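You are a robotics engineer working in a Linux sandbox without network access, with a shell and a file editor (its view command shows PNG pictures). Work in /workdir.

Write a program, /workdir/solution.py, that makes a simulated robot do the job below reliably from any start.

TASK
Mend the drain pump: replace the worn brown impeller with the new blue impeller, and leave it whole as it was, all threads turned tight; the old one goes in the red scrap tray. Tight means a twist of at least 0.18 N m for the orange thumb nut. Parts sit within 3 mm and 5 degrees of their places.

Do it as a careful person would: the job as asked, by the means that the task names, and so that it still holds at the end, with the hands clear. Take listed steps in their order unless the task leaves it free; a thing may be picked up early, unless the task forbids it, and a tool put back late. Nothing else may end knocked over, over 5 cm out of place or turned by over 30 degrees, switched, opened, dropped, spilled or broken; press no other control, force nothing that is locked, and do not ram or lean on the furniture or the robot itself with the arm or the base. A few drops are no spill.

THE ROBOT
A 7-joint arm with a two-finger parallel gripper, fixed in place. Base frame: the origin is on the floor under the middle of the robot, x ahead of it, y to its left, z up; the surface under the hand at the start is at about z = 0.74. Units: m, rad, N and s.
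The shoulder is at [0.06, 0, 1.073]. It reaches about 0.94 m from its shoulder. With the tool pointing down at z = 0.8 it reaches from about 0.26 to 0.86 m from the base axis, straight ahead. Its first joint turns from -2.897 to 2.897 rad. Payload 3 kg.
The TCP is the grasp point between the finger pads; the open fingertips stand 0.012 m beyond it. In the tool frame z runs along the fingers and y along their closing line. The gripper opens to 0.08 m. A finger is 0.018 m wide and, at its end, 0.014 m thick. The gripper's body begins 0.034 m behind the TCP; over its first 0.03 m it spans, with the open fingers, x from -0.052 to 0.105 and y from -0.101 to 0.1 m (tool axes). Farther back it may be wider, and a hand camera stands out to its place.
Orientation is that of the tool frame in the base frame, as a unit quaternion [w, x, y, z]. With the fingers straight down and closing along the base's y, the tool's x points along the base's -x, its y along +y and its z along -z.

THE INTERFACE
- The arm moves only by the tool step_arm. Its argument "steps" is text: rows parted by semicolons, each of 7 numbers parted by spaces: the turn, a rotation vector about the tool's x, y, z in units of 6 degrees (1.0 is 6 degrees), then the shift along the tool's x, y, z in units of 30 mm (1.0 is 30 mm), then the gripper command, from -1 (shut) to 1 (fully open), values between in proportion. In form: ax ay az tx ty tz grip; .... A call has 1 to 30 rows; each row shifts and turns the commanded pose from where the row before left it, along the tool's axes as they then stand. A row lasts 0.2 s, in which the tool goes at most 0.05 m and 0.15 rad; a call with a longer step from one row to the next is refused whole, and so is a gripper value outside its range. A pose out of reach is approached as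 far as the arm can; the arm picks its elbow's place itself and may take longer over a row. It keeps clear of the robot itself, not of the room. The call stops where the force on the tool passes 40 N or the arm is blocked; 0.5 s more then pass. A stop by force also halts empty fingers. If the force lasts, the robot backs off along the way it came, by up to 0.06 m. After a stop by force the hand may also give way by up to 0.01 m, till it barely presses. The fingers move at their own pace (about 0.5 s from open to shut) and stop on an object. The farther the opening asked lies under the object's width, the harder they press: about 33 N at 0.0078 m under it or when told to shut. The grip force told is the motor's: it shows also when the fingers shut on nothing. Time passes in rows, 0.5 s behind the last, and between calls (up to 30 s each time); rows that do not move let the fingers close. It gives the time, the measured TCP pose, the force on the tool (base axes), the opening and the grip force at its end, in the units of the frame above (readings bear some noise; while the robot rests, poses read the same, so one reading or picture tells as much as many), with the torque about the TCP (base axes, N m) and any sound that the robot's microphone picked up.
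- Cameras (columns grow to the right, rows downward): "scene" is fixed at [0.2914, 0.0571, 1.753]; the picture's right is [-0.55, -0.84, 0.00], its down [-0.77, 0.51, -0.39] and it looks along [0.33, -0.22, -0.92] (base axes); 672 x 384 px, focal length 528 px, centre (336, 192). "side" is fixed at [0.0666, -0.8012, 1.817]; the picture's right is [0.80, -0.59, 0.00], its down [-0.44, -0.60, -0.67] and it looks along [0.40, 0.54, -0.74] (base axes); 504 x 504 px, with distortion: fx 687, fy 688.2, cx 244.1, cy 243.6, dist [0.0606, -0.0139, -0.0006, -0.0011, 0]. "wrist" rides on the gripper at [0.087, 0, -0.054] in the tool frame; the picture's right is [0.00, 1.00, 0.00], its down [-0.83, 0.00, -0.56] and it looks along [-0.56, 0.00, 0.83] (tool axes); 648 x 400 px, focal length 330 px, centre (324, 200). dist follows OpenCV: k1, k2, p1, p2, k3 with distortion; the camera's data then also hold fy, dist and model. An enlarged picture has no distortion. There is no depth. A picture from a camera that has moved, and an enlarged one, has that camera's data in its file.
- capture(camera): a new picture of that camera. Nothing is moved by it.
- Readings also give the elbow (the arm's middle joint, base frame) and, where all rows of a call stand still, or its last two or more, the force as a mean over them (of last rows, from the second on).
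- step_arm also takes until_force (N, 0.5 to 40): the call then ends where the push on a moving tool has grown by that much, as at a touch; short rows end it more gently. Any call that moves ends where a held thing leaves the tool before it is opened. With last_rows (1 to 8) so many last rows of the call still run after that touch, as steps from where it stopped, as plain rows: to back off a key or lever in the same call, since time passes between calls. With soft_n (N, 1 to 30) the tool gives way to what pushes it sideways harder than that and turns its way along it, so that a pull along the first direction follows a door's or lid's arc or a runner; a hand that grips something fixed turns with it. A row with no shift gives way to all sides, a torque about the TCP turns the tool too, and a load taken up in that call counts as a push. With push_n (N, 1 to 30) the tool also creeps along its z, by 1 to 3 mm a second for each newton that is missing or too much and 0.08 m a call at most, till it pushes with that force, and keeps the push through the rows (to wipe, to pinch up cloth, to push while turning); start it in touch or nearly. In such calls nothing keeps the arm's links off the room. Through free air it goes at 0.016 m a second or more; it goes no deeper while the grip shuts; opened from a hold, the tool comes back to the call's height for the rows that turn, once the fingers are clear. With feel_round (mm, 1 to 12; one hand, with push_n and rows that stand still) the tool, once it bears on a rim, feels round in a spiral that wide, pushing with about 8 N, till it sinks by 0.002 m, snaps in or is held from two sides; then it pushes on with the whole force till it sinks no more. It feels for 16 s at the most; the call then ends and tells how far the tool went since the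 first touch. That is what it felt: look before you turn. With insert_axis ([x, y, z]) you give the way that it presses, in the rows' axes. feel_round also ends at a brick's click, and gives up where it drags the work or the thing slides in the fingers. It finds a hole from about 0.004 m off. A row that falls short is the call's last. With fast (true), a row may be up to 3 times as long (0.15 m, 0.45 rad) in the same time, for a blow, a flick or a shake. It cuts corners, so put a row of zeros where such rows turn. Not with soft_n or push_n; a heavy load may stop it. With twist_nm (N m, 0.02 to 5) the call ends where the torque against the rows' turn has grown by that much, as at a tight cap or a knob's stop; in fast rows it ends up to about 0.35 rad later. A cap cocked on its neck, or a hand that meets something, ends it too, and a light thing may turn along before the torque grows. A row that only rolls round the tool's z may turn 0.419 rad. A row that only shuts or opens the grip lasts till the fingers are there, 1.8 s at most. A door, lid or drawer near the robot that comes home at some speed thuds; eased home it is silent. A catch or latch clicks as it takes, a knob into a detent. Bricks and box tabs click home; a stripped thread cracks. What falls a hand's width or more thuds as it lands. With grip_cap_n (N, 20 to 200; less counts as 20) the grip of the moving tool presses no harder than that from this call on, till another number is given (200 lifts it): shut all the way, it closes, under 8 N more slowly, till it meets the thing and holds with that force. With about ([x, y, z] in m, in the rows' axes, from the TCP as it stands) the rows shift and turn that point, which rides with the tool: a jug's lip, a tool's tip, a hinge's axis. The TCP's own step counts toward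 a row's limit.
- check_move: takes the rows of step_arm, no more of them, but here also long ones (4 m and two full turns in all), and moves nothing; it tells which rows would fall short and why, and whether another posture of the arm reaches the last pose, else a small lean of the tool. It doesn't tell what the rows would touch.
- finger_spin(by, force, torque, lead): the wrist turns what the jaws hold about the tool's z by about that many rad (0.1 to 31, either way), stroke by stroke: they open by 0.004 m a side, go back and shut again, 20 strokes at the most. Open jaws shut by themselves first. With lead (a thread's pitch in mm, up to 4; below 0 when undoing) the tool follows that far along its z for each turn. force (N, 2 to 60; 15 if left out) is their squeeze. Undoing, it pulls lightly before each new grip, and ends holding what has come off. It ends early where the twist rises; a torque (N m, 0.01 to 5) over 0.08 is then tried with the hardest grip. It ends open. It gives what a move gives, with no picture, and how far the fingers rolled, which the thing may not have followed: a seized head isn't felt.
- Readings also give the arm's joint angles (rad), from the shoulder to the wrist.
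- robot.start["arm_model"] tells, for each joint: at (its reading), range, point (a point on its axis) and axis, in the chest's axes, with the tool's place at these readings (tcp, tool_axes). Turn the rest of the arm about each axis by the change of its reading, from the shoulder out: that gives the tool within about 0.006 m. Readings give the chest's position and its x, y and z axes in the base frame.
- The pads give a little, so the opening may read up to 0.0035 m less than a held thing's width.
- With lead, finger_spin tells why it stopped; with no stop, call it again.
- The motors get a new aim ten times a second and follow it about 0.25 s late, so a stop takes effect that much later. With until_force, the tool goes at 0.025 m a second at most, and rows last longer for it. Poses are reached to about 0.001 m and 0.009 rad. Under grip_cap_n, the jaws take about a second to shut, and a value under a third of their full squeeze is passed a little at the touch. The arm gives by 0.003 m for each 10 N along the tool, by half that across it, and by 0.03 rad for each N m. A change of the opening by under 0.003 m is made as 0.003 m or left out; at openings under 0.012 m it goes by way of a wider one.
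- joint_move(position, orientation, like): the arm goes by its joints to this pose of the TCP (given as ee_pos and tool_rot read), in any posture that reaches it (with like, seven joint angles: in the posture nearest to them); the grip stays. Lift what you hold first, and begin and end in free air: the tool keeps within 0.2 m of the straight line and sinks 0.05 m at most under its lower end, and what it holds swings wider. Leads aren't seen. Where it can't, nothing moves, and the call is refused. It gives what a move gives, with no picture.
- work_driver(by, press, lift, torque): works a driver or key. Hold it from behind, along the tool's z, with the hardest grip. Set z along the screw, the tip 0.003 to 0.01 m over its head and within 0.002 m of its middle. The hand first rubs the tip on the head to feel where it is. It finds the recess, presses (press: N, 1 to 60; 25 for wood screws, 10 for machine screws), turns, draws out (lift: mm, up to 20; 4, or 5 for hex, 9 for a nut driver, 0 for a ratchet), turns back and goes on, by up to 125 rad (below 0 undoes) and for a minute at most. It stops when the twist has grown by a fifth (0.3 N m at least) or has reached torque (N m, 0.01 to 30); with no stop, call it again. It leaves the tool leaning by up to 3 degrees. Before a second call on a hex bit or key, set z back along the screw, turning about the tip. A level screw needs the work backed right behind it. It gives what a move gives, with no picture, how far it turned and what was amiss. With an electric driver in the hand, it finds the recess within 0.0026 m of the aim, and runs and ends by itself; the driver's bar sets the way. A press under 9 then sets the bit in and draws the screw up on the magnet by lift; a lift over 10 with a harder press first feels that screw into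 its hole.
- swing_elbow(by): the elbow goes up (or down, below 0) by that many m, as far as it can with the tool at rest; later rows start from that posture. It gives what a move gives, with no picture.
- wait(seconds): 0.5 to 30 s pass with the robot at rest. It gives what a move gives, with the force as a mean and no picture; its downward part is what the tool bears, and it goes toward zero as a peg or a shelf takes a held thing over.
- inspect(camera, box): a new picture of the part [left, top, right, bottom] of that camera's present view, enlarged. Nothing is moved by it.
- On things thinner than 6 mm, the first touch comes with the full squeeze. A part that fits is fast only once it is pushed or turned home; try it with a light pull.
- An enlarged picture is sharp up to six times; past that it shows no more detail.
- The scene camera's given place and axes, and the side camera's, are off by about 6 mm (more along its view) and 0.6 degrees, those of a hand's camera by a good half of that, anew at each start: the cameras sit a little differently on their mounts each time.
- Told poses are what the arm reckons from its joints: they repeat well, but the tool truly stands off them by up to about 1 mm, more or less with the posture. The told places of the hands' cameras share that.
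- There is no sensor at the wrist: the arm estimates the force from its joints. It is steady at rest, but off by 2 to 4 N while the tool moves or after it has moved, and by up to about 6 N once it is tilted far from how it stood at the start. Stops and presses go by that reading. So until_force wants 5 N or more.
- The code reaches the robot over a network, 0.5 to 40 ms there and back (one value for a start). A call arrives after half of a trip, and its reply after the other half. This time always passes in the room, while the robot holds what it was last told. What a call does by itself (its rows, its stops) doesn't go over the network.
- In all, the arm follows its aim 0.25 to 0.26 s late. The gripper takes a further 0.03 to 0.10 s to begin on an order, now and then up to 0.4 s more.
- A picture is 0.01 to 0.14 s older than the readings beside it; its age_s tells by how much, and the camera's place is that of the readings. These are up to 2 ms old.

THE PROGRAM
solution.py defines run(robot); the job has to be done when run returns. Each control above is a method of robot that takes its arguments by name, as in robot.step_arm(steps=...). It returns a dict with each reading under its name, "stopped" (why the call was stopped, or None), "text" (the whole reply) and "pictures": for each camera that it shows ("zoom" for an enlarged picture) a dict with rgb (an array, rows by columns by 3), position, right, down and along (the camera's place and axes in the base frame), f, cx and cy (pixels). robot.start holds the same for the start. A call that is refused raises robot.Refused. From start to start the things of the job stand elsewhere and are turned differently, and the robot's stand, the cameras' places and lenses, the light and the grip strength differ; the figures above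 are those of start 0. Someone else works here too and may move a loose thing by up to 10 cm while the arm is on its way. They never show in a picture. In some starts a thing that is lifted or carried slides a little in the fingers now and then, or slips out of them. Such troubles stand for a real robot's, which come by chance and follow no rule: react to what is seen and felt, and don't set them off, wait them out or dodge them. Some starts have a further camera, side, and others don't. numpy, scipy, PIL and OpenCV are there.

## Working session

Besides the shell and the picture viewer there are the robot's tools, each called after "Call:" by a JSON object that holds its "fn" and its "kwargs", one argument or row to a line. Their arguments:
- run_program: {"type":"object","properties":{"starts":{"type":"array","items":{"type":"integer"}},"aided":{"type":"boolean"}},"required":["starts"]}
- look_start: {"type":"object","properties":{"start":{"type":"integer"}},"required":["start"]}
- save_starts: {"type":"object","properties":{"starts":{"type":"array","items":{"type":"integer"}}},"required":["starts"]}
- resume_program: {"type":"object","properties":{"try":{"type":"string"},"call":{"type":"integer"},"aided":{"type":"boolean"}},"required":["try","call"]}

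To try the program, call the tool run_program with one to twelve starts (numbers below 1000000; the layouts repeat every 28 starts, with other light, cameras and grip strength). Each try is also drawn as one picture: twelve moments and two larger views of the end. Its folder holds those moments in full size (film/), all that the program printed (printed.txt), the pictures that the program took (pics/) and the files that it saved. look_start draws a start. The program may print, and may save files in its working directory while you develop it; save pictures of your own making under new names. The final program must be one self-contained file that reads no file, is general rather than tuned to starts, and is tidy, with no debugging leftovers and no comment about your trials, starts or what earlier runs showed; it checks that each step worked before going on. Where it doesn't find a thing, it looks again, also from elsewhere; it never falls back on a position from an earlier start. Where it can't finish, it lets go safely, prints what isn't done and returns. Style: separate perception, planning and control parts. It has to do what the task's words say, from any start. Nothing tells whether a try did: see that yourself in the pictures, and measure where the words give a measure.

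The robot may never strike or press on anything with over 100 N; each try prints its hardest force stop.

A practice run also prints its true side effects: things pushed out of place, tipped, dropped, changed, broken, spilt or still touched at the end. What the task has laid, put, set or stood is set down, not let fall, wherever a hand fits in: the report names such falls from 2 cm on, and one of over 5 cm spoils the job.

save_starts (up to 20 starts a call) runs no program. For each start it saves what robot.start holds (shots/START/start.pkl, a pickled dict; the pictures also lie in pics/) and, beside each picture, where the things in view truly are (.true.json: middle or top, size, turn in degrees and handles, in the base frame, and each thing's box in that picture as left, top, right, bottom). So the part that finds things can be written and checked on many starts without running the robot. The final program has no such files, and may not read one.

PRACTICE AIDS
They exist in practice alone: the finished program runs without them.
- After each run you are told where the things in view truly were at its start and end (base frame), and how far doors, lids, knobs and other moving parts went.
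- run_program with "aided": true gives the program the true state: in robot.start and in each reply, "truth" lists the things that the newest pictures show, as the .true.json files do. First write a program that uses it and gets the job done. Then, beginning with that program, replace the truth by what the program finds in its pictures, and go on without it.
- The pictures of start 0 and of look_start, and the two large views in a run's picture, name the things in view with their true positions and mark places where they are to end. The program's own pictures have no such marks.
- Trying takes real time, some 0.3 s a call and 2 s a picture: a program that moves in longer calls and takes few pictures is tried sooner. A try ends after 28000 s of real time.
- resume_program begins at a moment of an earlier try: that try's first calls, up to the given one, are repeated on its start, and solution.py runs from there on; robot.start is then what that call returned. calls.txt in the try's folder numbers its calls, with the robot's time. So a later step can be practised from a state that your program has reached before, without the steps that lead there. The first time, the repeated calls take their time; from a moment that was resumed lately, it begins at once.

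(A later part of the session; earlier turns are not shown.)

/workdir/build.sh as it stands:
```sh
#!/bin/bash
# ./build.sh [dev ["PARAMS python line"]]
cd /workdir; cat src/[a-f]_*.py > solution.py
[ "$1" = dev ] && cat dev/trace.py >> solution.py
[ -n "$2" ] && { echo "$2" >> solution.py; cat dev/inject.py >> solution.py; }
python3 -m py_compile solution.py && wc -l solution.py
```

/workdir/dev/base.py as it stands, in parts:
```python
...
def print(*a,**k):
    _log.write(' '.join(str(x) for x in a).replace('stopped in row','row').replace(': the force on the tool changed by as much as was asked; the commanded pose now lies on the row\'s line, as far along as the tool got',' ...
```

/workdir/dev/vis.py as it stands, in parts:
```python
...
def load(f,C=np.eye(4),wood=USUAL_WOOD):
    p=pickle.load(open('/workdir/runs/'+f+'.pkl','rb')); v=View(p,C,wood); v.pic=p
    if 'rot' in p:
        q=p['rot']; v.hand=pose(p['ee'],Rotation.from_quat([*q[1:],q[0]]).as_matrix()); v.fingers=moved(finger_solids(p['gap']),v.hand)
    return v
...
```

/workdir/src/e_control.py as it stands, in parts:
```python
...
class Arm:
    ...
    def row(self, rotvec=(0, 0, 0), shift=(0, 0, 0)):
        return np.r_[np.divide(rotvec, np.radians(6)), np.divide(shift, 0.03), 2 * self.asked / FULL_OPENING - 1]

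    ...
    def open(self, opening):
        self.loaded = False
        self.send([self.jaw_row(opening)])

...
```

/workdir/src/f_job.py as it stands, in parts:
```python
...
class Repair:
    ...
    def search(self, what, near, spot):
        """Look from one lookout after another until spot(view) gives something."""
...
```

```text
    _I['rng'] = np.random.default_rng(int(abs(robot.start['pictures']['scene']['position'][0]) * 1e7) + SEED); _run2(robot)
                                                                                                               ~~~~~^^^^^^^
  File "solution.py", line 1942, in run
    try: _run(_Robot(robot))
         ~~~~^^^^^^^^^^^^^^^
  File "solution.py", line 1857, in run
    trouble = repair.persist(step, arguments)
  File "solution.py", line 1838, in persist
    step(*arguments)
    ~~~~^^^^^^^^^^^^
  File "solution.py", line 1928, in h
    try: r = g(self, *a, **k)
             ~^^^^^^^^^^^^^^^
  File "solution.py", line 1662, in park
    self.hold(item)
    ~~~~~~~~~^^^^^^
  File "solution.py", line 1603, in hold
    self.unscrew(item)
    ~~~~~~~~~~~~^^^^^^
  File "solution.py", line 1928, in h
    try: r = g(self, *a, **k)
             ~^^^^^^^^^^^^^^^
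  File "solution.py", line 1746, in unscrew
    yaw = self.reach_nut(nut)
  File "solution.py", line 1727, in reach_nut
    self.reach_fitted(nut, yaw)
    ~~~~~~~~~~~~~~~~~^^^^^^^^^^
  File "solution.py", line 1928, in h
    try: r = g(self, *a, **k)
             ~^^^^^^^^^^^^^^^
  File "solution.py", line 1549, in reach_fitted
    if not see_between_fingers(work, self.eyes.look(), item):
           ~~~~~~~~~~~~~~~~~~~^^^^^^^^^^^^^^^^^^^^^^^^^^^^^^
  File "solution.py", line 1919, in h
    f = judge(view, item.part.solids, item.frame, work.surroundings(item)); _p('   BETWEEN', item.name, r, np.round((origin(item.frame) - origin(before)) * 1000, 2), 'e%.2f c%.2f' % (f.edges, f.colour))
  File "solution.py", line 612, in judge
    for view in views:
                ^^^^^
TypeError: 'View' object is not iterable

start 13: the program crashed; ended at 72 s after 48 calls; force stops 0; side effects: none; picture: runs/015_start13/film.png
truly, at the start (base frame, m): pump body middle [0.281, 0.587, 0.79], turned -13.0 degrees; blue impeller middle [-0.02, 0.61, 0.761], turned -160.0 degrees; seal ring middle [0.281, 0.587, 0.819], turned -13.0 degrees; pump cover middle [0.284, 0.6, 0.846], turned -13.0 degrees; orange thumb nut middle [0.293, 0.637, 0.84], turned -13.0 degrees; orange thumb nut middle [0.231, 0.572, 0.84], turned -13.0 degrees; orange thumb nut middle [0.319, 0.551, 0.84], turned -13.0 degrees; worn brown impeller middle [0.281, 0.587, 0.815], turned -13.0 degrees; scrap top [0.539, 0.652, 0.744], turned 34.0 degrees
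truly, at the end (base frame, m): pump body middle [0.281, 0.587, 0.79], turned -13.0 degrees; blue impeller middle [-0.02, 0.61, 0.761], turned -160.0 degrees; seal ring middle [0.281, 0.587, 0.819], turned -13.0 degrees; pump cover middle [0.284, 0.6, 0.846], turned -13.0 degrees; orange thumb nut middle [0.293, 0.637, 0.84], turned -13.0 degrees; orange thumb nut middle [0.231, 0.572, 0.84], turned -13.0 degrees; orange thumb nut middle [0.319, 0.551, 0.84], turned -13.0 degrees; worn brown impeller middle [0.281, 0.587, 0.815], turned -13.0 degrees; scrap top [0.539, 0.652, 0.744], turned 34.0 degrees; red scrap tray middle [0.539, 0.652, 0.754], turned 34.0 degrees; pump leaflet middle [0.255, 0.936, 0.873], turned 4.0 degrees; spares tray middle [-0.011, 0.639, 0.748], turned -1.0 degrees
Traceback (most recent call last):
  File "solution.py", line 2001, in run
    _I['rng'] = np.random.default_rng(int(abs(robot.start['pictures']['scene']['position'][0]) * 1e7) + SEED); _run2(robot)
                                                                                                               ~~~~~^^^^^^^
  File "solution.py", line 1942, in run
    try: _run(_Robot(robot))
         ~~~~^^^^^^^^^^^^^^^
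  File "solution.py", line 1857, in run
    trouble = repair.persist(step, arguments)
  File "solution.py", line 1838, in persist
    step(*arguments)
    ~~~~^^^^^^^^^^^^
  File "solution.py", line 1928, in h
    try: r = g(self, *a, **k)
             ~^^^^^^^^^^^^^^^
  File "solution.py", line 1662, in park
    self.hold(item)
    ~~~~~~~~~^^^^^^
  File "solution.py", line 1603, in hold
    self.unscrew(item)
    ~~~~~~~~~~~~^^^^^^
  File "solution.py", line 1928, in h
    try: r = g(self, *a, **k)
             ~^^^^^^^^^^^^^^^
  File "solution.py", line 1746, in unscrew
    yaw = self.reach_nut(nut)
  File "solution.py", line 1727, in reach_nut
    self.reach_fitted(nut, yaw)
    ~~~~~~~~~~~~~~~~~^^^^^^^^^^
  File "solution.py", line 1928, in h
    try: r = g(self, *a, **k)
             ~^^^^^^^^^^^^^^^
  File "solution.py", line 1549, in reach_fitted
    if not see_between_fingers(work, self.eyes.look(), item):
           ~~~~~~~~~~~~~~~~~~~^^^^^^^^^^^^^^^^^^^^^^^^^^^^^^
  File "solution.py", line 1919, in h
    f = judge(view, item.part.solids, item.frame, work.surroundings(item)); _p('   BETWEEN', item.name, r, np.round((origin(item.frame) - origin(before)) * 1000, 2), 'e%.2f c%.2f' % (f.edges, f.colour))
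  File "solution.py", line 612, in judge
    for view in views:
                ^^^^^
TypeError: 'View' object is not iterable
```

```bash
cd /workdir && sed -i 's/f = judge(view, item.part.solids/f = judge([view], item.part.solids/' dev/trace.py && grep -n "judge(\|refine(\|scan(" src/*.py dev/trace.py dev/inject.py | grep -v "\[view\]\|views" ; ./build.sh dev "SEED=1; DROP_NUT=0; DROP_COVER=0; DROP_RING=0; DROP_IMP=0; AIM_ERROR=.5; RECHECK=True"
```

```text
2001 solution.py
```

Call:
{"fn": "run_program", "kwargs": {
  "starts": [19,3],
  "aided": true
}}

```text
start 19: the program ran to its end; ended at 1381 s after 952 calls; force stops 0; side effects: none; picture: runs/016_start19/film.png
truly, at the start (base frame, m): pump body middle [0.67, 0.228, 0.79], turned 24.0 degrees; blue impeller middle [0.447, 0.522, 0.761], turned 68.0 degrees; seal ring middle [0.67, 0.228, 0.819], turned 24.0 degrees; pump cover middle [0.664, 0.24, 0.846], turned 24.0 degrees; orange thumb nut middle [0.648, 0.275, 0.84], turned 24.0 degrees; orange thumb nut middle [0.64, 0.186, 0.84], turned 24.0 degrees; orange thumb nut middle [0.722, 0.223, 0.84], turned 24.0 degrees; worn brown impeller middle [0.67, 0.228, 0.815], turned 24.0 degrees; scrap top [0.914, 0.072, 0.744], turned -35.0 degrees
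truly, at the end (base frame, m): pump body middle [0.669, 0.229, 0.79], turned 25.0 degrees; blue impeller middle [0.669, 0.229, 0.815], turned 95.0 degrees; seal ring middle [0.67, 0.228, 0.819], turned 117.0 degrees; pump cover middle [0.664, 0.241, 0.846], turned 23.0 degrees; orange thumb nut middle [0.648, 0.276, 0.839], turned 4.0 degrees; orange thumb nut middle [0.639, 0.186, 0.84], turned 19.0 degrees; orange thumb nut middle [0.721, 0.224, 0.84], turned -180.0 degrees; worn brown impeller middle [0.883, 0.076, 0.761], turned 29.0 degrees; scrap top [0.914, 0.072, 0.744], turned -35.0 degrees; red scrap tray middle [0.914, 0.072, 0.754], turned -35.0 degrees; yellow t-shirt middle [1.159, 0.21, 0.776], its own corners (two of the hem, then the upper outer ends) [[1.106, 0.151, 0.745], [1.151, 0.208, 0.745], [1.263, 0.175, 0.745], [1.066, 0.226, 0.745]], the middle of its top edge [1.234, 0.253, 0.749], 20% lying open; blue washing tub middle [1.163, 0.202, 0.782], turned -45.0 degrees
The impeller is replaced, the nuts are tight and the worn impeller is in the scrap tray.

start 3: the program ran to its end; ended at 1356 s after 952 calls; force stops 0; side effects: none; picture: runs/016_start3/film.png
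truly, at the start (base frame, m): pump body middle [0.179, 0.614, 0.79], turned 54.0 degrees; blue impeller middle [-0.173, 0.724, 0.761], turned -165.0 degrees; seal ring middle [0.179, 0.614, 0.819], turned 54.0 degrees; pump cover middle [0.168, 0.622, 0.846], turned 54.0 degrees; orange thumb nut middle [0.137, 0.645, 0.84], turned 54.0 degrees; orange thumb nut middle [0.173, 0.562, 0.84], turned 54.0 degrees; orange thumb nut middle [0.226, 0.635, 0.84], turned 54.0 degrees; scrap top [0.412, 0.723, 0.744], turned 6.0 degrees
truly, at the end (base frame, m): pump body middle [0.179, 0.614, 0.79], turned 53.0 degrees; blue impeller middle [0.179, 0.614, 0.815], turned -126.0 degrees; seal ring middle [0.179, 0.613, 0.819], turned 80.0 degrees; pump cover middle [0.169, 0.622, 0.846], turned 52.0 degrees; orange thumb nut middle [0.137, 0.645, 0.839], turned 167.0 degrees; orange thumb nut middle [0.173, 0.562, 0.84], turned -75.0 degrees; orange thumb nut middle [0.227, 0.635, 0.84], turned 127.0 degrees; worn brown impeller middle [0.388, 0.706, 0.761], turned -46.0 degrees; scrap top [0.412, 0.723, 0.744], turned 6.0 degrees; red scrap tray middle [0.412, 0.723, 0.754], turned 6.0 degrees; yellow t-shirt middle [0.521, 1.018, 0.776], its own corners (two of the hem, then the upper outer ends) [[0.525, 0.939, 0.745], [0.517, 1.011, 0.745], [0.619, 1.067, 0.745], [0.444, 0.963, 0.745]], the middle of its top edge [0.544, 1.102, 0.749], 20% lying open; blue washing tub middle [0.53, 1.015, 0.782], turned 0.0 degrees; pump leaflet middle [0.132, 1.013, 0.873], turned 5.0 degrees
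The impeller is replaced, the nuts are tight and the worn impeller is in the scrap tray.
```

```bash
cd /workdir; for s in 19 3; do echo == $s; grep -h '!!\|FEEL\|TWIST\|RECHECK\|EXAMINE\|END' runs/016_start$s/log.txt | cut -c1-520; done
```

```text
== 19
 657.6 c415 !! SETBACK in reach_loose the seal ring is not between the fingers [([0.504, 0.003, 0.747], 32.0, 0)]
 677.8 c430 EXAMINE seal ring True [504.0 3.9 740.0 y-0.2 t0.0] [([0.504, 0.003, 0.747], 32.0, 0)]
 715.5 c454 !! INJECT aim seal ring [-2.1 -0.2  0. ]
 726.2 c459 FEEL stopped in row 2: it sank and bears again, or is held from two sides; the commanded pose is now the measured one | t: 726.2 / ee_pos: [0.6703, 0.2294, 0.8332] / tool_rot: [-0.002, 0.045, 0.999, 0.0] / ft_force: [-0.8, -0.4, -0.8] / mean force: [0.01, -1.43, 7.36] / moment: [-0.16, 0.1, -0.13] / finger_gap: 0.0567 / grip_force: 41.1 / joint angles: [-0.016, 0.681, 0.408, 1.794, -0.375, 0.747, 0.682] / elbow: [0.318, 0.029, 1.271] / joints allow a turn about the tool's z of: [2.094, -4.712] / the too
 788.9 c518 !! INJECT aim thumb nut [0.8 1.  0. ]
 936.2 c605 TWIST True
1111.7 c736 TWIST False
1135.1 c760 TWIST True
1304.9 c871 TWIST True
1323.5 c888 RECHECK
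1341.2 c908 TWIST True
1352.8 c919 RECHECK
1373.8 c943 TWIST True
1381.2 c952 END cpu 42
== 3
 694.7 c457 !! SETBACK in hold_straight the load slipped out of the fingers [([-0.009, 0.541, 0.747], 39.0, 0)]
 712.4 c472 EXAMINE seal ring True [-8.6 540.2 740.0 y0.0 t0.0] [([-0.009, 0.541, 0.747], 39.0, 0)]
 774.3 c523 !! INJECT aim cover [1.8 0.5 0. ]
 955.3 c643 TWIST True
1108.6 c746 TWIST True
1268.6 c854 TWIST True
1282.4 c868 RECHECK
1300.4 c888 TWIST True
1313.1 c900 RECHECK
1347.7 c943 TWIST True
1355.8 c952 END cpu 43
```

View /workdir/runs/016_start19/film.png

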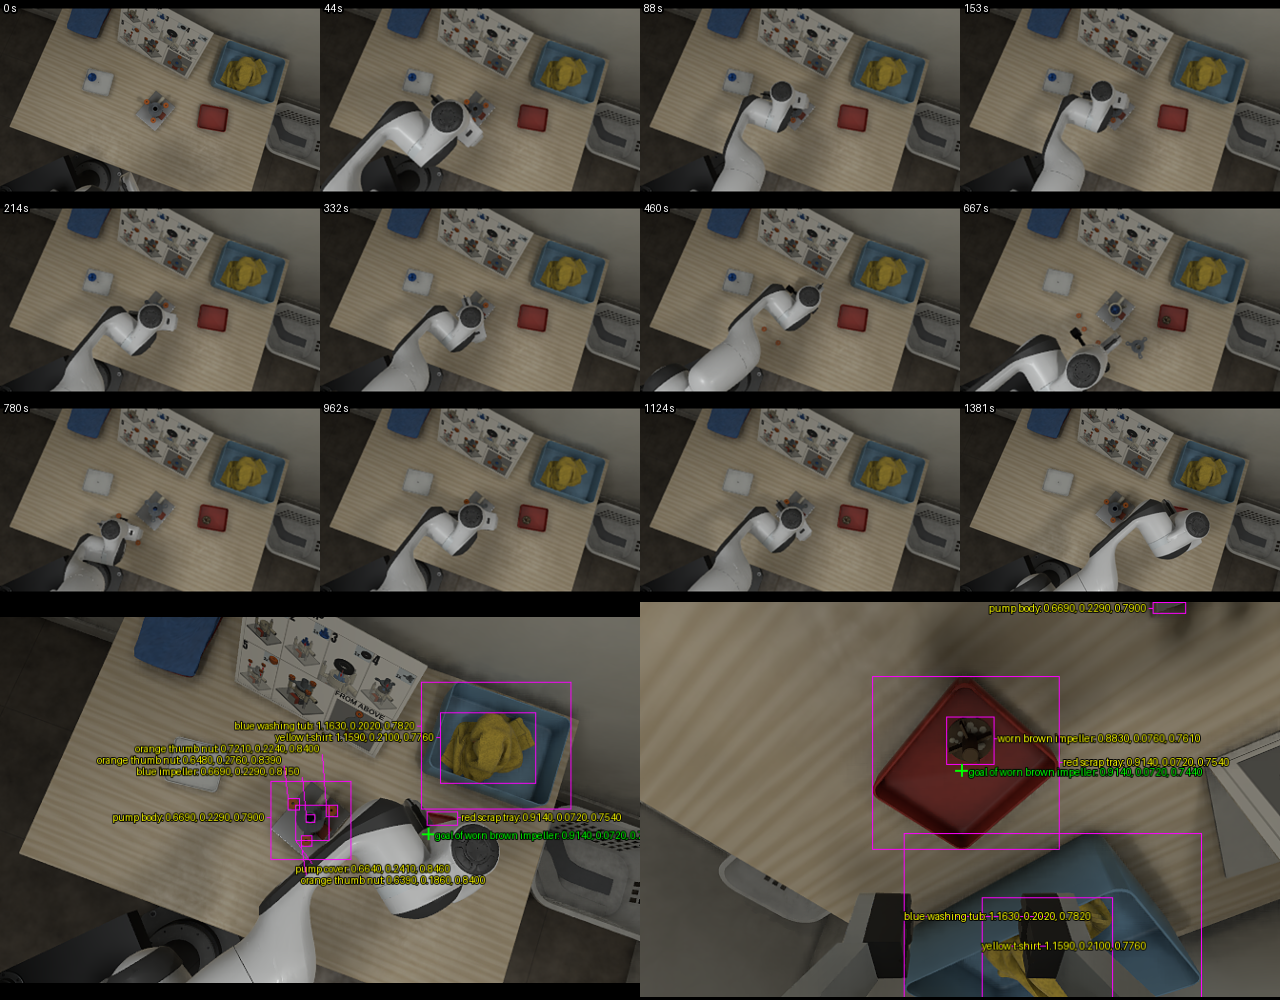

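```bash
cd /workdir && cat > dev/twist.py <<'E'
import re,sys,numpy as np
for run in sys.argv[1:]:
    L=open('runs/%s/log.txt'%run).read().split('\n'); on=False
    for i,l in enumerate(L):
        if 'RECHECK' in l: print('   recheck')
        if '> holds_twist' in l: on=True; M=[];G=[]
        elif 'TWIST' in l:
            on=False; idle=np.mean(M[1:13]); print(run,l.split()[-1],'idle %.2f sd %.2f |'%(idle,np.std(M[1:13])),' '.join('%d'%round(100*(m-idle)) for m in M[13:]),'| F',G[-1])
        elif on and ' arm ' in l:
            M.append(float(re.search(r'Mz (\S+)',l)[1])); G.append(re.search(r'gap (\S+ \S+)',l)[1])
E
python3 dev/twist.py 016_start19 016_start3
```

```text
016_start19 True idle -0.05 sd 0.06 | -2 16 4 0 -11 -13 6 43 35 | F 0.0236 33.0
016_start19 False idle -0.03 sd 0.06 | 8 6 9 5 1 10 7 17 10 8 8 10 18 24 2 -2 27 -5 2 -5 -4 -6 17 21 1 -8 19 10 -22 5 -4 2 17 | F 0.0251 33.2
016_start19 True idle 0.01 sd 0.06 | 2 1 3 -5 -17 -4 30 30 34 | F 0.0236 32.9
016_start19 True idle -0.06 sd 0.05 | -2 14 12 -9 2 -5 0 34 37 22 | F 0.0232 33.0
   recheck
016_start19 True idle -0.01 sd 0.05 | -1 -5 -6 -15 44 45 28 | F 0.0242 29.7
   recheck
016_start19 True idle -0.01 sd 0.03 | -2 18 10 2 16 -4 0 -22 32 36 40 | F 0.0242 36.3
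016_start3 True idle 0.02 sd 0.05 | -11 24 28 19 30 20 3 48 41 | F 0.0234 30.2
016_start3 True idle 0.00 sd 0.04 | 20 26 37 28 | F 0.025 31.0
016_start3 True idle 0.06 sd 0.04 | -10 15 16 1 3 1 -11 25 55 46 | F 0.0243 33.5
   recheck
016_start3 True idle 0.04 sd 0.06 | -1 0 2 -21 36 45 42 | F 0.0243 33.4
   recheck
016_start3 True idle 0.04 sd 0.06 | 4 8 8 -2 12 12 18 -6 16 -6 16 -5 12 11 18 14 14 26 29 10 11 5 5 5 16 20 20 14 20 48 | F 0.0237 30.4
```

```bash
cd /workdir && awk '{n=substr($2,2)+0} n>=700 && n<=752' runs/016_start3/log.txt | cut -c1-230 | grep -v "track\|on_seat\|look" | sed 's/\[(\[/(/g' | cut -c1-200; grep "SEAT thumb" runs/016_start3/log.txt | tail -14 | cut -c1-220
```

```text
1034.6 c700     arm 6 {'twist_nm': 0.32} [0.1731, 0.5623, 0.8517] F [1.9, -1.6, 2.5] Mz 0.06 gap 0.025 25.6 q7 1.058 el -0.02 
1037.7 c701     arm 9 {'grip_cap_n': 35} [0.1722, 0.5628, 0.8508] F [0.1, -0.8, -1.8] Mz 0.03 gap 0.0237 19.0 q7 -0.845 el -0.08 
1039.4 c702     arm 6 {'twist_nm': 0.32} [0.1733, 0.5627, 0.8505] F [2.8, -1.5, -1.3] Mz -0.01 gap 0.0237 19.1 q7 1.063 el -0.03 
1042.6 c703     arm 9 {'grip_cap_n': 35} [0.1727, 0.5623, 0.8506] F [0.1, 0.4, -1.4] Mz -0.02 gap 0.025 22.7 q7 -0.86 el -0.08 
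1044.3 c704     arm 6 {'twist_nm': 0.32} [0.1732, 0.5623, 0.8502] F [2.9, -0.4, -1.8] Mz 0.06 gap 0.025 23.0 q7 1.051 el -0.03 
1047.4 c705     arm 9 {'grip_cap_n': 35} [0.1725, 0.5627, 0.8497] F [-0.6, 0.1, -1.5] Mz -0.01 gap 0.0253 25.7 q7 -0.86 el -0.08 
1049.1 c706     arm 6 {'twist_nm': 0.32} [0.1731, 0.5624, 0.8493] F [2.3, -1.1, -1.7] Mz -0.14 gap 0.0253 25.8 q7 1.059 el -0.02 
1052.2 c707     arm 9 {'grip_cap_n': 35} [0.1719, 0.5629, 0.849] F [1.0, 0.1, -0.3] Mz 0.03 gap 0.0237 18.4 q7 -0.843 el -0.08 
1054.0 c708     arm 6 {'twist_nm': 0.32} [0.1736, 0.5626, 0.8488] F [3.7, 0.3, 0.0] Mz 0.04 gap 0.0237 18.6 q7 1.054 el -0.02 
1057.1 c709     arm 9 {'grip_cap_n': 35} [0.1725, 0.5623, 0.8487] F [-0.5, 0.4, -1.3] Mz -0.04 gap 0.025 23.0 q7 -0.85 el -0.08 
1058.8 c710     arm 6 {'twist_nm': 0.32} [0.173, 0.5624, 0.8482] F [1.9, -2.2, -1.0] Mz 0.07 gap 0.025 22.9 q7 1.056 el -0.02 
1061.7 c711     arm 9 {'grip_cap_n': 35} [0.172, 0.5629, 0.8482] F [-0.2, 0.9, 0.0] Mz 0.01 gap 0.0253 22.9 q7 -0.846 el -0.08 
1063.4 c712     arm 6 {'twist_nm': 0.32} [0.1735, 0.5627, 0.8478] F [1.9, -0.8, -1.2] Mz -0.03 gap 0.0253 23.1 q7 1.059 el -0.02 
1066.7 c713     arm 9 {'grip_cap_n': 35} [0.1725, 0.5625, 0.8477] F [0.7, 0.3, -0.7] Mz -0.04 gap 0.024 19.6 q7 -0.848 el -0.08 
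1068.5 c714     arm 6 {'twist_nm': 0.32} [0.1731, 0.5624, 0.8474] F [1.3, -2.7, -1.6] Mz -0.07 gap 0.0237 19.4 q7 1.054 el -0.02 
1070.6 c715     arm 4  [0.1728, 0.5632, 0.8467] F [0.2, 1.2, -0.4] Mz 0.0 gap 0.0326 0.1 q7 0.099 el -0.05 
1070.6 c716    SEAT thumb nut True 0.35 (0.137, 0.645, 0.839], 153.0, 0), ([0.173, 0.562, 0.841], 45.0, 0), ([0.121, 0.443, 0.748], -41.0, 0)]
1071.5 c717     arm 1  [0.1723, 0.563, 0.8507] F [1.3, 0.6, -0.9] Mz -0.05 gap 0.0326 0.0 q7 0.115 el -0.05 
1072.6 c718     arm 3  [0.1733, 0.5627, 0.8509] F [0.5, 1.1, -1.0] Mz 0.02 gap 0.0326 0.0 q7 0.105 el -0.05 
1073.7 c719     arm 3  [0.1726, 0.5635, 0.8505] F [-0.5, 1.1, -0.4] Mz -0.05 gap 0.0326 0.1 q7 0.105 el -0.05 
1074.8 c720     arm 3  [0.1734, 0.5633, 0.8506] F [-0.9, -0.2, -0.4] Mz -0.07 gap 0.0326 0.0 q7 0.101 el -0.05 
1075.9 c721     arm 3  [0.1723, 0.5626, 0.8511] F [-0.3, -1.0, -0.5] Mz -0.01 gap 0.0326 0.1 q7 0.113 el -0.05 
1075.9 c721 > tighten 
1078.3 c722     arm 6 {'grip_cap_n': 35} [0.1722, 0.5625, 0.8513] F [1.0, 0.4, -1.3] Mz 0.0 gap 0.025 30.7 q7 -0.855 el -0.07 
1080.0 c723     arm 6 {'twist_nm': 0.32} [0.1729, 0.5626, 0.8509] F [2.8, -2.3, 0.0] Mz -0.1 gap 0.025 30.5 q7 1.061 el -0.02 
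1082.9 c724     arm 9 {'grip_cap_n': 35} [0.1724, 0.5624, 0.8513] F [-0.4, 0.2, -0.2] Mz 0.01 gap 0.025 31.1 q7 -0.864 el -0.07 
1084.6 c725     arm 6 {'twist_nm': 0.32} [0.1727, 0.5625, 0.8509] F [1.7, -1.1, -0.8] Mz -0.09 gap 0.025 31.0 q7 1.052 el -0.02 
1087.9 c726     arm 9 {'grip_cap_n': 35} [0.1721, 0.5627, 0.8509] F [1.2, -1.2, 0.1] Mz 0.02 gap 0.0237 31.3 q7 -0.857 el -0.07 
1089.8 c727     arm 6 {'twist_nm': 0.32} [0.1736, 0.5625, 0.8506] F [2.4, -1.7, 0.7] Mz 0.21 gap 0.0234 31.2 q7 1.051 el -0.02 
1092.5 c728     arm 9 {'grip_cap_n': 35} [0.1721, 0.5626, 0.8511] F [0.9, 2.0, 0.1] Mz -0.05 gap 0.025 30.5 q7 -0.846 el -0.08 
1093.7 c729     arm 6 {'twist_nm': 0.32} [0.1725, 0.5627, 0.851] F [0.9, 0.4, -0.2] Mz -0.04 gap 0.0243 28.6 q7 -0.244 el -0.06 STOP stopped in row 3: the torque grew by the amount asked; the commande
1093.7 c729 > holds_twist 
1095.1 c730     arm 3  [0.173, 0.5628, 0.8511] F [-0.5, 0.9, -0.8] Mz 0.04 gap 0.0333 0.1 q7 -0.84 el -0.08 
1095.8 c731     arm 1  [0.172, 0.5629, 0.8509] F [0.4, 0.6, -1.2] Mz -0.02 gap 0.0333 0.0 q7 -0.675 el -0.07 
1096.6 c732     arm 1  [0.1723, 0.5628, 0.8508] F [0.7, 0.9, -1.3] Mz 0.03 gap 0.0333 0.1 q7 -0.513 el -0.07 
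1097.3 c733     arm 1  [0.1725, 0.5628, 0.8507] F [0.4, 0.1, -0.6] Mz 0.07 gap 0.0333 0.1 q7 -0.358 el -0.06 
1098.0 c734     arm 1  [0.1728, 0.5628, 0.8517] F [0.9, 0.6, -0.4] Mz -0.05 gap 0.0333 0.0 q7 -0.202 el -0.06 
1098.7 c735     arm 1  [0.1727, 0.5629, 0.8514] F [-0.1, 0.1, -1.8] Mz -0.06 gap 0.0333 0.1 q7 -0.037 el -0.05 
1099.4 c736     arm 1  [0.1729, 0.5627, 0.8511] F [0.4, 0.3, -1.0] Mz -0.03 gap 0.0333 0.0 q7 0.117 el -0.05 
1100.2 c737     arm 1  [0.1729, 0.5627, 0.851] F [0.6, 0.1, 0.2] Mz 0.05 gap 0.0333 0.1 q7 0.274 el -0.05 
1100.9 c738     arm 1  [0.173, 0.5626, 0.851] F [0.8, 1.0, -0.1] Mz 0.01 gap 0.0333 0.1 q7 0.433 el -0.04 
1101.6 c739     arm 1  [0.1731, 0.5627, 0.851] F [1.1, 0.6, 0.8] Mz -0.01 gap 0.0333 0.0 q7 0.593 el -0.04 
1102.3 c740     arm 1  [0.1724, 0.5631, 0.8511] F [0.0, 2.3, 0.2] Mz 0.06 gap 0.0333 0.1 q7 0.756 el -0.03 
1103.0 c741     arm 1  [0.1729, 0.563, 0.8512] F [-0.4, 0.5, -0.2] Mz 0.0 gap 0.0333 0.0 q7 0.916 el -0.03 
1103.7 c742     arm 1  [0.1731, 0.563, 0.8512] F [-0.4, 0.0, -0.9] Mz -0.01 gap 0.0333 0.1 q7 1.079 el -0.03 
1106.5 c743     arm 9 {'grip_cap_n': 35} [0.1724, 0.5625, 0.851] F [0.5, 1.4, -1.2] Mz 0.2 gap 0.025 30.7 q7 -0.836 el -0.08 
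1107.2 c744     arm 1  [0.1724, 0.5625, 0.851] F [0.4, 1.5, -0.1] Mz 0.26 gap 0.025 30.8 q7 -0.78 el -0.08 
1107.9 c745     arm 1  [0.1724, 0.5626, 0.851] F [0.3, 1.1, -1.4] Mz 0.37 gap 0.025 30.5 q7 -0.723 el -0.08 
1108.6 c746     arm 1  [0.1725, 0.5626, 0.851] F [0.7, -0.4, 0.4] Mz 0.28 gap 0.025 31.0 q7 -0.661 el -0.08 
1108.6 c746 TWIST True
1110.1 c747     arm 4  [0.1727, 0.5624, 0.8513] F [0.9, 0.1, -1.5] Mz -0.04 gap 0.033 0.0 q7 0.129 el -0.05 
1111.2 c748     arm 3  [0.172, 0.5622, 0.9143] F [-0.3, -0.4, -0.1] Mz -0.12 gap 0.033 0.2 q7 0.061 el -0.04 
1112.0 c749     arm 1  [0.1731, 0.5646, 0.9157] F [-0.9, -0.8, -1.0] Mz -0.07 gap 0.033 0.0 q7 0.061 el -0.04 
1112.7 c750     arm 1  [0.1728, 0.5621, 0.9141] F [-0.3, 0.0, -0.7] Mz 0.01 gap 0.033 0.0 q7 0.061 el -0.04 
1112.7 c751    PUMP True [178.7 613.6 740.0 y53.6 t0.0] (0.179, 0.614, 0.79], 54.0, 0)]
1112.7 c751    SEAT thumb nut True -0.5 (0.137, 0.645, 0.839], 154.0, 0), ([0.173, 0.562, 0.84], -9.0, 0), ([0.121, 0.443, 0.748], -41.0, 0)]
1112.7 c751 > fasten thumb nut
1112.7 c751 > insert thumb nut
1112.7 c751 > hold_straight thumb nut
1112.7 c751 > reach_loose thumb nut
1112.7 c751    PLAN 0.041 ('at', array([0.1211, 0.4435, 0.758 ]), 'lean 0 wrist -1.7 cost 0') 0.1s
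1115.5 c752     arm 7  [0.1211, 0.4434, 0.9161] F [0.2, -0.7, -1.9] Mz 0.0 gap 0.033 0.0 q7 0.89 el 0.01 
 370.8 c213    SEAT thumb nut True -0.16 [([0.059, 0.48, 0.748], 103.0, 0), ([0.245, 0.447, 0.748], 93.0, 0), ([0.226, 0.635, 0.84], 53.0, 0)]
 469.2 c260    SEAT thumb nut True 5.61 [([0.059, 0.48, 0.748], 103.0, 0), ([0.245, 0.447, 0.748], 93.0, 0), ([0.226, 0.635, 0.846], 168.0, 0)]
 498.6 c277    SEAT thumb nut True 5.66 [([0.059, 0.48, 0.748], 103.0, 0), ([0.245, 0.447, 0.748], 93.0, 0), ([0.227, 0.635, 0.846], 53.0, 0)]
 824.6 c568    SEAT thumb nut True 5.94 [([0.137, 0.645, 0.846], -20.0, 0), ([0.245, 0.447, 0.748], 93.0, 0), ([0.121, 0.443, 0.748], -41.0, 0)]
 909.9 c608    SEAT thumb nut True 0.28 [([0.137, 0.645, 0.84], -136.0, 0), ([0.245, 0.447, 0.748], 93.0, 0), ([0.121, 0.443, 0.748], -41.0, 0)]
 959.2 c648    SEAT thumb nut True -0.31 [([0.137, 0.645, 0.839], 154.0, 0), ([0.245, 0.447, 0.748], 93.0, 0), ([0.121, 0.443, 0.748], -41.0, 0)]
 992.4 c678    SEAT thumb nut True 5.14 [([0.137, 0.645, 0.839], 153.0, 0), ([0.173, 0.562, 0.846], -73.0, 0), ([0.121, 0.443, 0.748], -41.0, 0)]
1070.6 c716    SEAT thumb nut True 0.35 [([0.137, 0.645, 0.839], 153.0, 0), ([0.173, 0.562, 0.841], 45.0, 0), ([0.121, 0.443, 0.748], -41.0, 0)]
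1112.7 c751    SEAT thumb nut True -0.5 [([0.137, 0.645, 0.839], 154.0, 0), ([0.173, 0.562, 0.84], -9.0, 0), ([0.121, 0.443, 0.748], -41.0, 0)]
1146.0 c781    SEAT thumb nut True 5.83 [([0.137, 0.645, 0.839], 155.0, 0), ([0.173, 0.562, 0.84], -8.0, 0), ([0.226, 0.634, 0.846], 134.0, 0)]
1234.0 c824    SEAT thumb nut True 0.71 [([0.137, 0.645, 0.839], 167.0, 0), ([0.173, 0.562, 0.84], 7.0, 0), ([0.227, 0.634, 0.84], 14.0, 0)]
1272.7 c859    SEAT thumb nut True -0.01 [([0.137, 0.645, 0.839], 167.0, 0), ([0.173, 0.562, 0.84], 6.0, 0), ([0.227, 0.635, 0.84], 126.0, 0)]
1276.3 c862    SEAT thumb nut True -0.67 [([0.137, 0.645, 0.839], 167.0, 0), ([0.173, 0.562, 0.84], 6.0, 0), ([0.227, 0.635, 0.84], 126.0, 0)]
1305.8 c893    SEAT thumb nut True -0.67 [([0.137, 0.645, 0.839], 167.0, 0), ([0.173, 0.562, 0.84], 6.0, 0), ([0.227, 0.635, 0.84], 126.0, 0)]
```

```bash
cd /workdir && cat > /tmp/b.py <<'E'
import pickle,sys,glob,numpy as np,re
for run in sys.argv[1:]:
    vs=pickle.load(open(run+'/views.pkl','rb')); print(run)
    L=open(run+'/log.txt').read().split('\n')
    first=[int(l.split()[1][1:]) for l in L if '> fasten' in l]
    if not first: continue
    ev={int(l.split()[1][1:]):l.split()[2:] for l in L if 'TWIST' in l or 'RECHECK' in l}
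    prev=None;pn=0
    for d in vs:
        if d['n']<first[0]: continue
        P=d['pump']; row=[]
        for it in d['items'][:3]:
            s=(P@it[1])[:3,3]
            t=[t for t in d['truth'] if 'nut' in t['name'] and 'centre' in t and np.hypot(*(np.array(t['centre'])[:2]-s[:2]))<.005]
            row.append('%4.0f %.3f t%d'%(t[0]['yaw'],t[0]['centre'][2],t[0]['tilt']) if t else '     -       ')
        c=[t for t in d['truth'] if 'cover' in t['name'] and 'centre' in t]
        e=[' '.join(v) for k,v in ev.items() if pn<k<=d['n']]; pn=d['n']
        row.append('cover %s %s %s'%(c[0]['centre'],c[0]['yaw'],c[0]['tilt']) if c else '')
        if row!=prev or e: print('  ',d['n'],' | '.join(row),e)
        prev=row
E
python3 /tmp/b.py runs/016_start3 runs/016_start19
```

```text
runs/016_start3
   534      -        |      -        |      -        | cover [0.169, 0.623, 0.846] 54.0 0 []
   554  -13 0.905 t0 |      -        |      -        | cover [0.169, 0.623, 0.846] 54.0 0 []
   556  -13 0.860 t0 |      -        |      -        | cover [0.169, 0.623, 0.846] 54.0 0 []
   568  -20 0.846 t0 |      -        |      -        | cover [0.169, 0.623, 0.846] 54.0 0 []
   608 -136 0.840 t0 |      -        |      -        | cover [0.169, 0.622, 0.846] 54.0 0 []
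   648  154 0.839 t0 |      -        |      -        | cover [0.168, 0.622, 0.846] 54.0 1 ['TWIST True']
   668  154 0.839 t0 |  -73 0.905 t0 |      -        | cover [0.168, 0.622, 0.846] 54.0 1 []
   670  154 0.839 t0 |  -73 0.861 t0 |      -        | cover [0.168, 0.622, 0.846] 54.0 1 []
   678  153 0.839 t0 |  -73 0.846 t0 |      -        | cover [0.168, 0.622, 0.846] 54.0 1 []
   716  153 0.839 t0 |   45 0.841 t0 |      -        | cover [0.168, 0.622, 0.846] 54.0 1 []
   751  154 0.839 t0 |   -9 0.840 t0 |      -        | cover [0.168, 0.621, 0.846] 53.0 1 ['TWIST True']
   767  154 0.839 t0 |   -9 0.840 t0 |  134 0.904 t0 | cover [0.168, 0.621, 0.846] 53.0 1 []
   769  154 0.839 t0 |   -9 0.840 t0 |  134 0.860 t0 | cover [0.168, 0.621, 0.846] 53.0 1 []
   781  155 0.839 t0 |   -8 0.840 t0 |  134 0.846 t0 | cover [0.168, 0.621, 0.846] 53.0 1 []
   824  167 0.839 t0 |    7 0.840 t0 |   14 0.840 t0 | cover [0.169, 0.623, 0.846] 53.0 1 []
   859  167 0.839 t0 |    6 0.840 t0 |  126 0.840 t0 | cover [0.169, 0.623, 0.846] 53.0 0 ['TWIST True']
   893  167 0.839 t0 |    6 0.840 t0 |  126 0.840 t0 | cover [0.169, 0.623, 0.846] 53.0 0 ['RECHECK', 'TWIST True']
   949  167 0.839 t0 |  -75 0.840 t0 |  127 0.840 t0 | cover [0.169, 0.622, 0.846] 52.0 0 ['RECHECK', 'TWIST True']
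runs/016_start19
   496      -        |      -        |      -        | cover [0.664, 0.24, 0.846] 24.0 0 []
   516 -155 0.906 t0 |      -        |      -        | cover [0.664, 0.24, 0.846] 24.0 0 []
   518 -155 0.862 t1 |      -        |      -        | cover [0.664, 0.24, 0.846] 24.0 0 []
   533 -157 0.846 t0 |      -        |      -        | cover [0.664, 0.24, 0.846] 24.0 0 []
   573   76 0.840 t0 |      -        |      -        | cover [0.664, 0.24, 0.846] 24.0 0 []
   611  -11 0.839 t0 |      -        |      -        | cover [0.664, 0.241, 0.846] 24.0 1 ['TWIST True']
   631  -11 0.839 t0 |   20 0.905 t0 |      -        | cover [0.664, 0.241, 0.846] 24.0 1 []
   633  -11 0.839 t0 |   20 0.861 t0 |      -        | cover [0.664, 0.241, 0.846] 24.0 1 []
   641  -11 0.839 t0 |   21 0.846 t0 |      -        | cover [0.663, 0.241, 0.846] 24.0 1 []
   684   -6 0.839 t0 | -105 0.840 t0 |      -        | cover [0.664, 0.241, 0.846] 25.0 1 []
   765    3 0.839 t0 |   20 0.840 t0 |      -        | cover [0.664, 0.241, 0.846] 24.0 0 ['TWIST False', 'TWIST True']
   782    3 0.839 t0 |   20 0.840 t0 | -162 0.904 t0 | cover [0.664, 0.241, 0.846] 24.0 0 []
   784    3 0.839 t0 |   20 0.840 t0 | -162 0.861 t0 | cover [0.664, 0.241, 0.846] 24.0 0 []
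   796    3 0.839 t0 |   20 0.840 t0 | -163 0.846 t0 | cover [0.664, 0.241, 0.846] 24.0 0 []
   839    3 0.839 t0 |   20 0.840 t0 |   75 0.840 t0 | cover [0.664, 0.241, 0.846] 24.0 0 []
   876    4 0.839 t0 |   21 0.840 t0 | -180 0.840 t0 | cover [0.664, 0.241, 0.846] 23.0 0 ['TWIST True']
   913    4 0.839 t0 |   21 0.840 t0 | -180 0.840 t0 | cover [0.664, 0.241, 0.846] 23.0 0 ['RECHECK', 'TWIST True']
   949    4 0.839 t0 |   19 0.840 t0 | -180 0.840 t0 | cover [0.664, 0.241, 0.846] 23.0 0 ['RECHECK', 'TWIST True']
```

```bash
cd /workdir && cat > /tmp/c.py <<'E'
import pickle,sys,glob,numpy as np,re
for run in sys.argv[1:]:
    vs={d['n']:d for d in pickle.load(open(run+'/views.pkl','rb'))}; print(run)
    L=open(run+'/log.txt').read().split('\n')
    on=False; q=None; held=False
    for l in L:
        if '> fasten' in l or '> unscrew' in l or 'RECHECK' in l: on=True; tot=0; y0=None; print('  ',l.split()[2:4]); 
        if ' arm ' in l:
            qq=float(re.search(r'q7 (\S+)',l)[1]); g=float(re.search(r'gap \S+ (\S+)',l)[1])
            if held and g>5 and 'grip_cap' not in l and on: tot+=qq-q
            if 'STOP' in l and 'torque' in l: print('        stop at %.0f'%np.degrees(tot*1.1))
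            q=qq; held=g>5; pos=np.array(eval(re.search(r'(\[[^\]]*\]) F',l)[1]))
        if 'SEAT thumb' in l and on:
            T=eval(l[l.index('[('):]); T=[t for t in T if np.hypot(*(np.array(t[0][:2])-pos[:2]))<.01]
            if not T: continue
            y=T[0][1]
            if y0 is None: y0=y; tot=0
            est=np.degrees(tot*1.1); d=-(y-y0); d+=360*round((est-d)/360)
            print('      c%s seen %s z %.3f hand %.0f nut %.0f'%(l.split()[1][1:],l.split()[6],T[0][0][2],est,d))
E
python3 /tmp/c.py runs/016_start3 runs/016_start19 | grep -v "^  *\['>', 'unscrew" | cut -c1-80 | paste - - - | column -t -s$'\t'
```

```text
bash: column: command not found
```

```bash
cd /workdir && python3 /tmp/c.py runs/016_start3 runs/016_start19
```

```text
runs/016_start3
   ['>', 'unscrew']
      c43 seen -0.43 z 0.840 hand 0 nut 0
      c90 seen 6.06 z 0.846 hand -2411 nut -2395
      c104 seen 6.47 z 0.846 hand -3013 nut -2994
   ['>', 'unscrew']
      c127 seen -0.74 z 0.840 hand 0 nut 0
      c177 seen 5.28 z 0.846 hand -2551 nut -2517
      c194 seen 5.48 z 0.846 hand -3157 nut -3112
   ['>', 'unscrew']
      c213 seen -0.16 z 0.840 hand 0 nut 0
      c260 seen 5.61 z 0.846 hand -2271 nut -2275
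      c277 seen 5.66 z 0.846 hand -2871 nut -2880
   ['>', 'fasten']
      c568 seen 5.94 z 0.846 hand 0 nut 0
      c608 seen 0.28 z 0.840 hand 1918 nut 1916
        stop at 2327
      c648 seen -0.31 z 0.839 hand 2356 nut 2346
   ['>', 'fasten']
      c678 seen 5.14 z 0.846 hand 0 nut 0
      c716 seen 0.35 z 0.841 hand 1687 nut 1682
        stop at 2087
      c751 seen -0.5 z 0.840 hand 2098 nut 2096
   ['>', 'fasten']
      c781 seen 5.83 z 0.846 hand 0 nut 0
      c824 seen 0.71 z 0.840 hand 1913 nut 1920
        stop at 2184
      c859 seen -0.01 z 0.840 hand 2217 nut 2168
      c862 seen -0.67 z 0.839 hand 2217 nut 2127
   ['RECHECK']
      c893 seen -0.67 z 0.840 hand 0 nut 0
   ['RECHECK']
runs/016_start19
   ['>', 'unscrew']
      c42 seen -0.05 z 0.840 hand 0 nut 0
      c87 seen 5.98 z 0.846 hand -2314 nut -2274
      c104 seen 5.84 z 0.846 hand -2923 nut -2872
   ['>', 'unscrew']
      c127 seen -0.08 z 0.840 hand 0 nut 0
      c176 seen 6.18 z 0.846 hand -2281 nut -2273
      c189 seen 6.2 z 0.846 hand -2881 nut -2874
   ['>', 'unscrew']
      c211 seen -0.05 z 0.840 hand 0 nut 0
      c258 seen 6.43 z 0.846 hand -2289 nut -2275
      c271 seen 6.24 z 0.846 hand -2889 nut -2873
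   ['>', 'fasten']
      c533 seen 5.95 z 0.846 hand 0 nut 0
      c573 seen 0.46 z 0.840 hand 1950 nut 1927
        stop at 2432
      c611 seen -0.15 z 0.839 hand 2462 nut 2374
   ['>', 'fasten']
      c641 seen 5.86 z 0.846 hand 0 nut 0
      c684 seen 0.75 z 0.840 hand 1913 nut 1926
        stop at 2031
        stop at 2170
      c765 seen -0.03 z 0.840 hand 2199 nut 2161
   ['>', 'fasten']
      c796 seen 5.92 z 0.846 hand 0 nut 0
      c839 seen 0.72 z 0.840 hand 1920 nut 1922
        stop at 2181
      c876 seen 0.37 z 0.840 hand 2215 nut 2177
      c879 seen -0.5 z 0.839 hand 2215 nut 2353
   ['RECHECK']
      c913 seen -0.12 z 0.840 hand 0 nut 0
   ['RECHECK']
```

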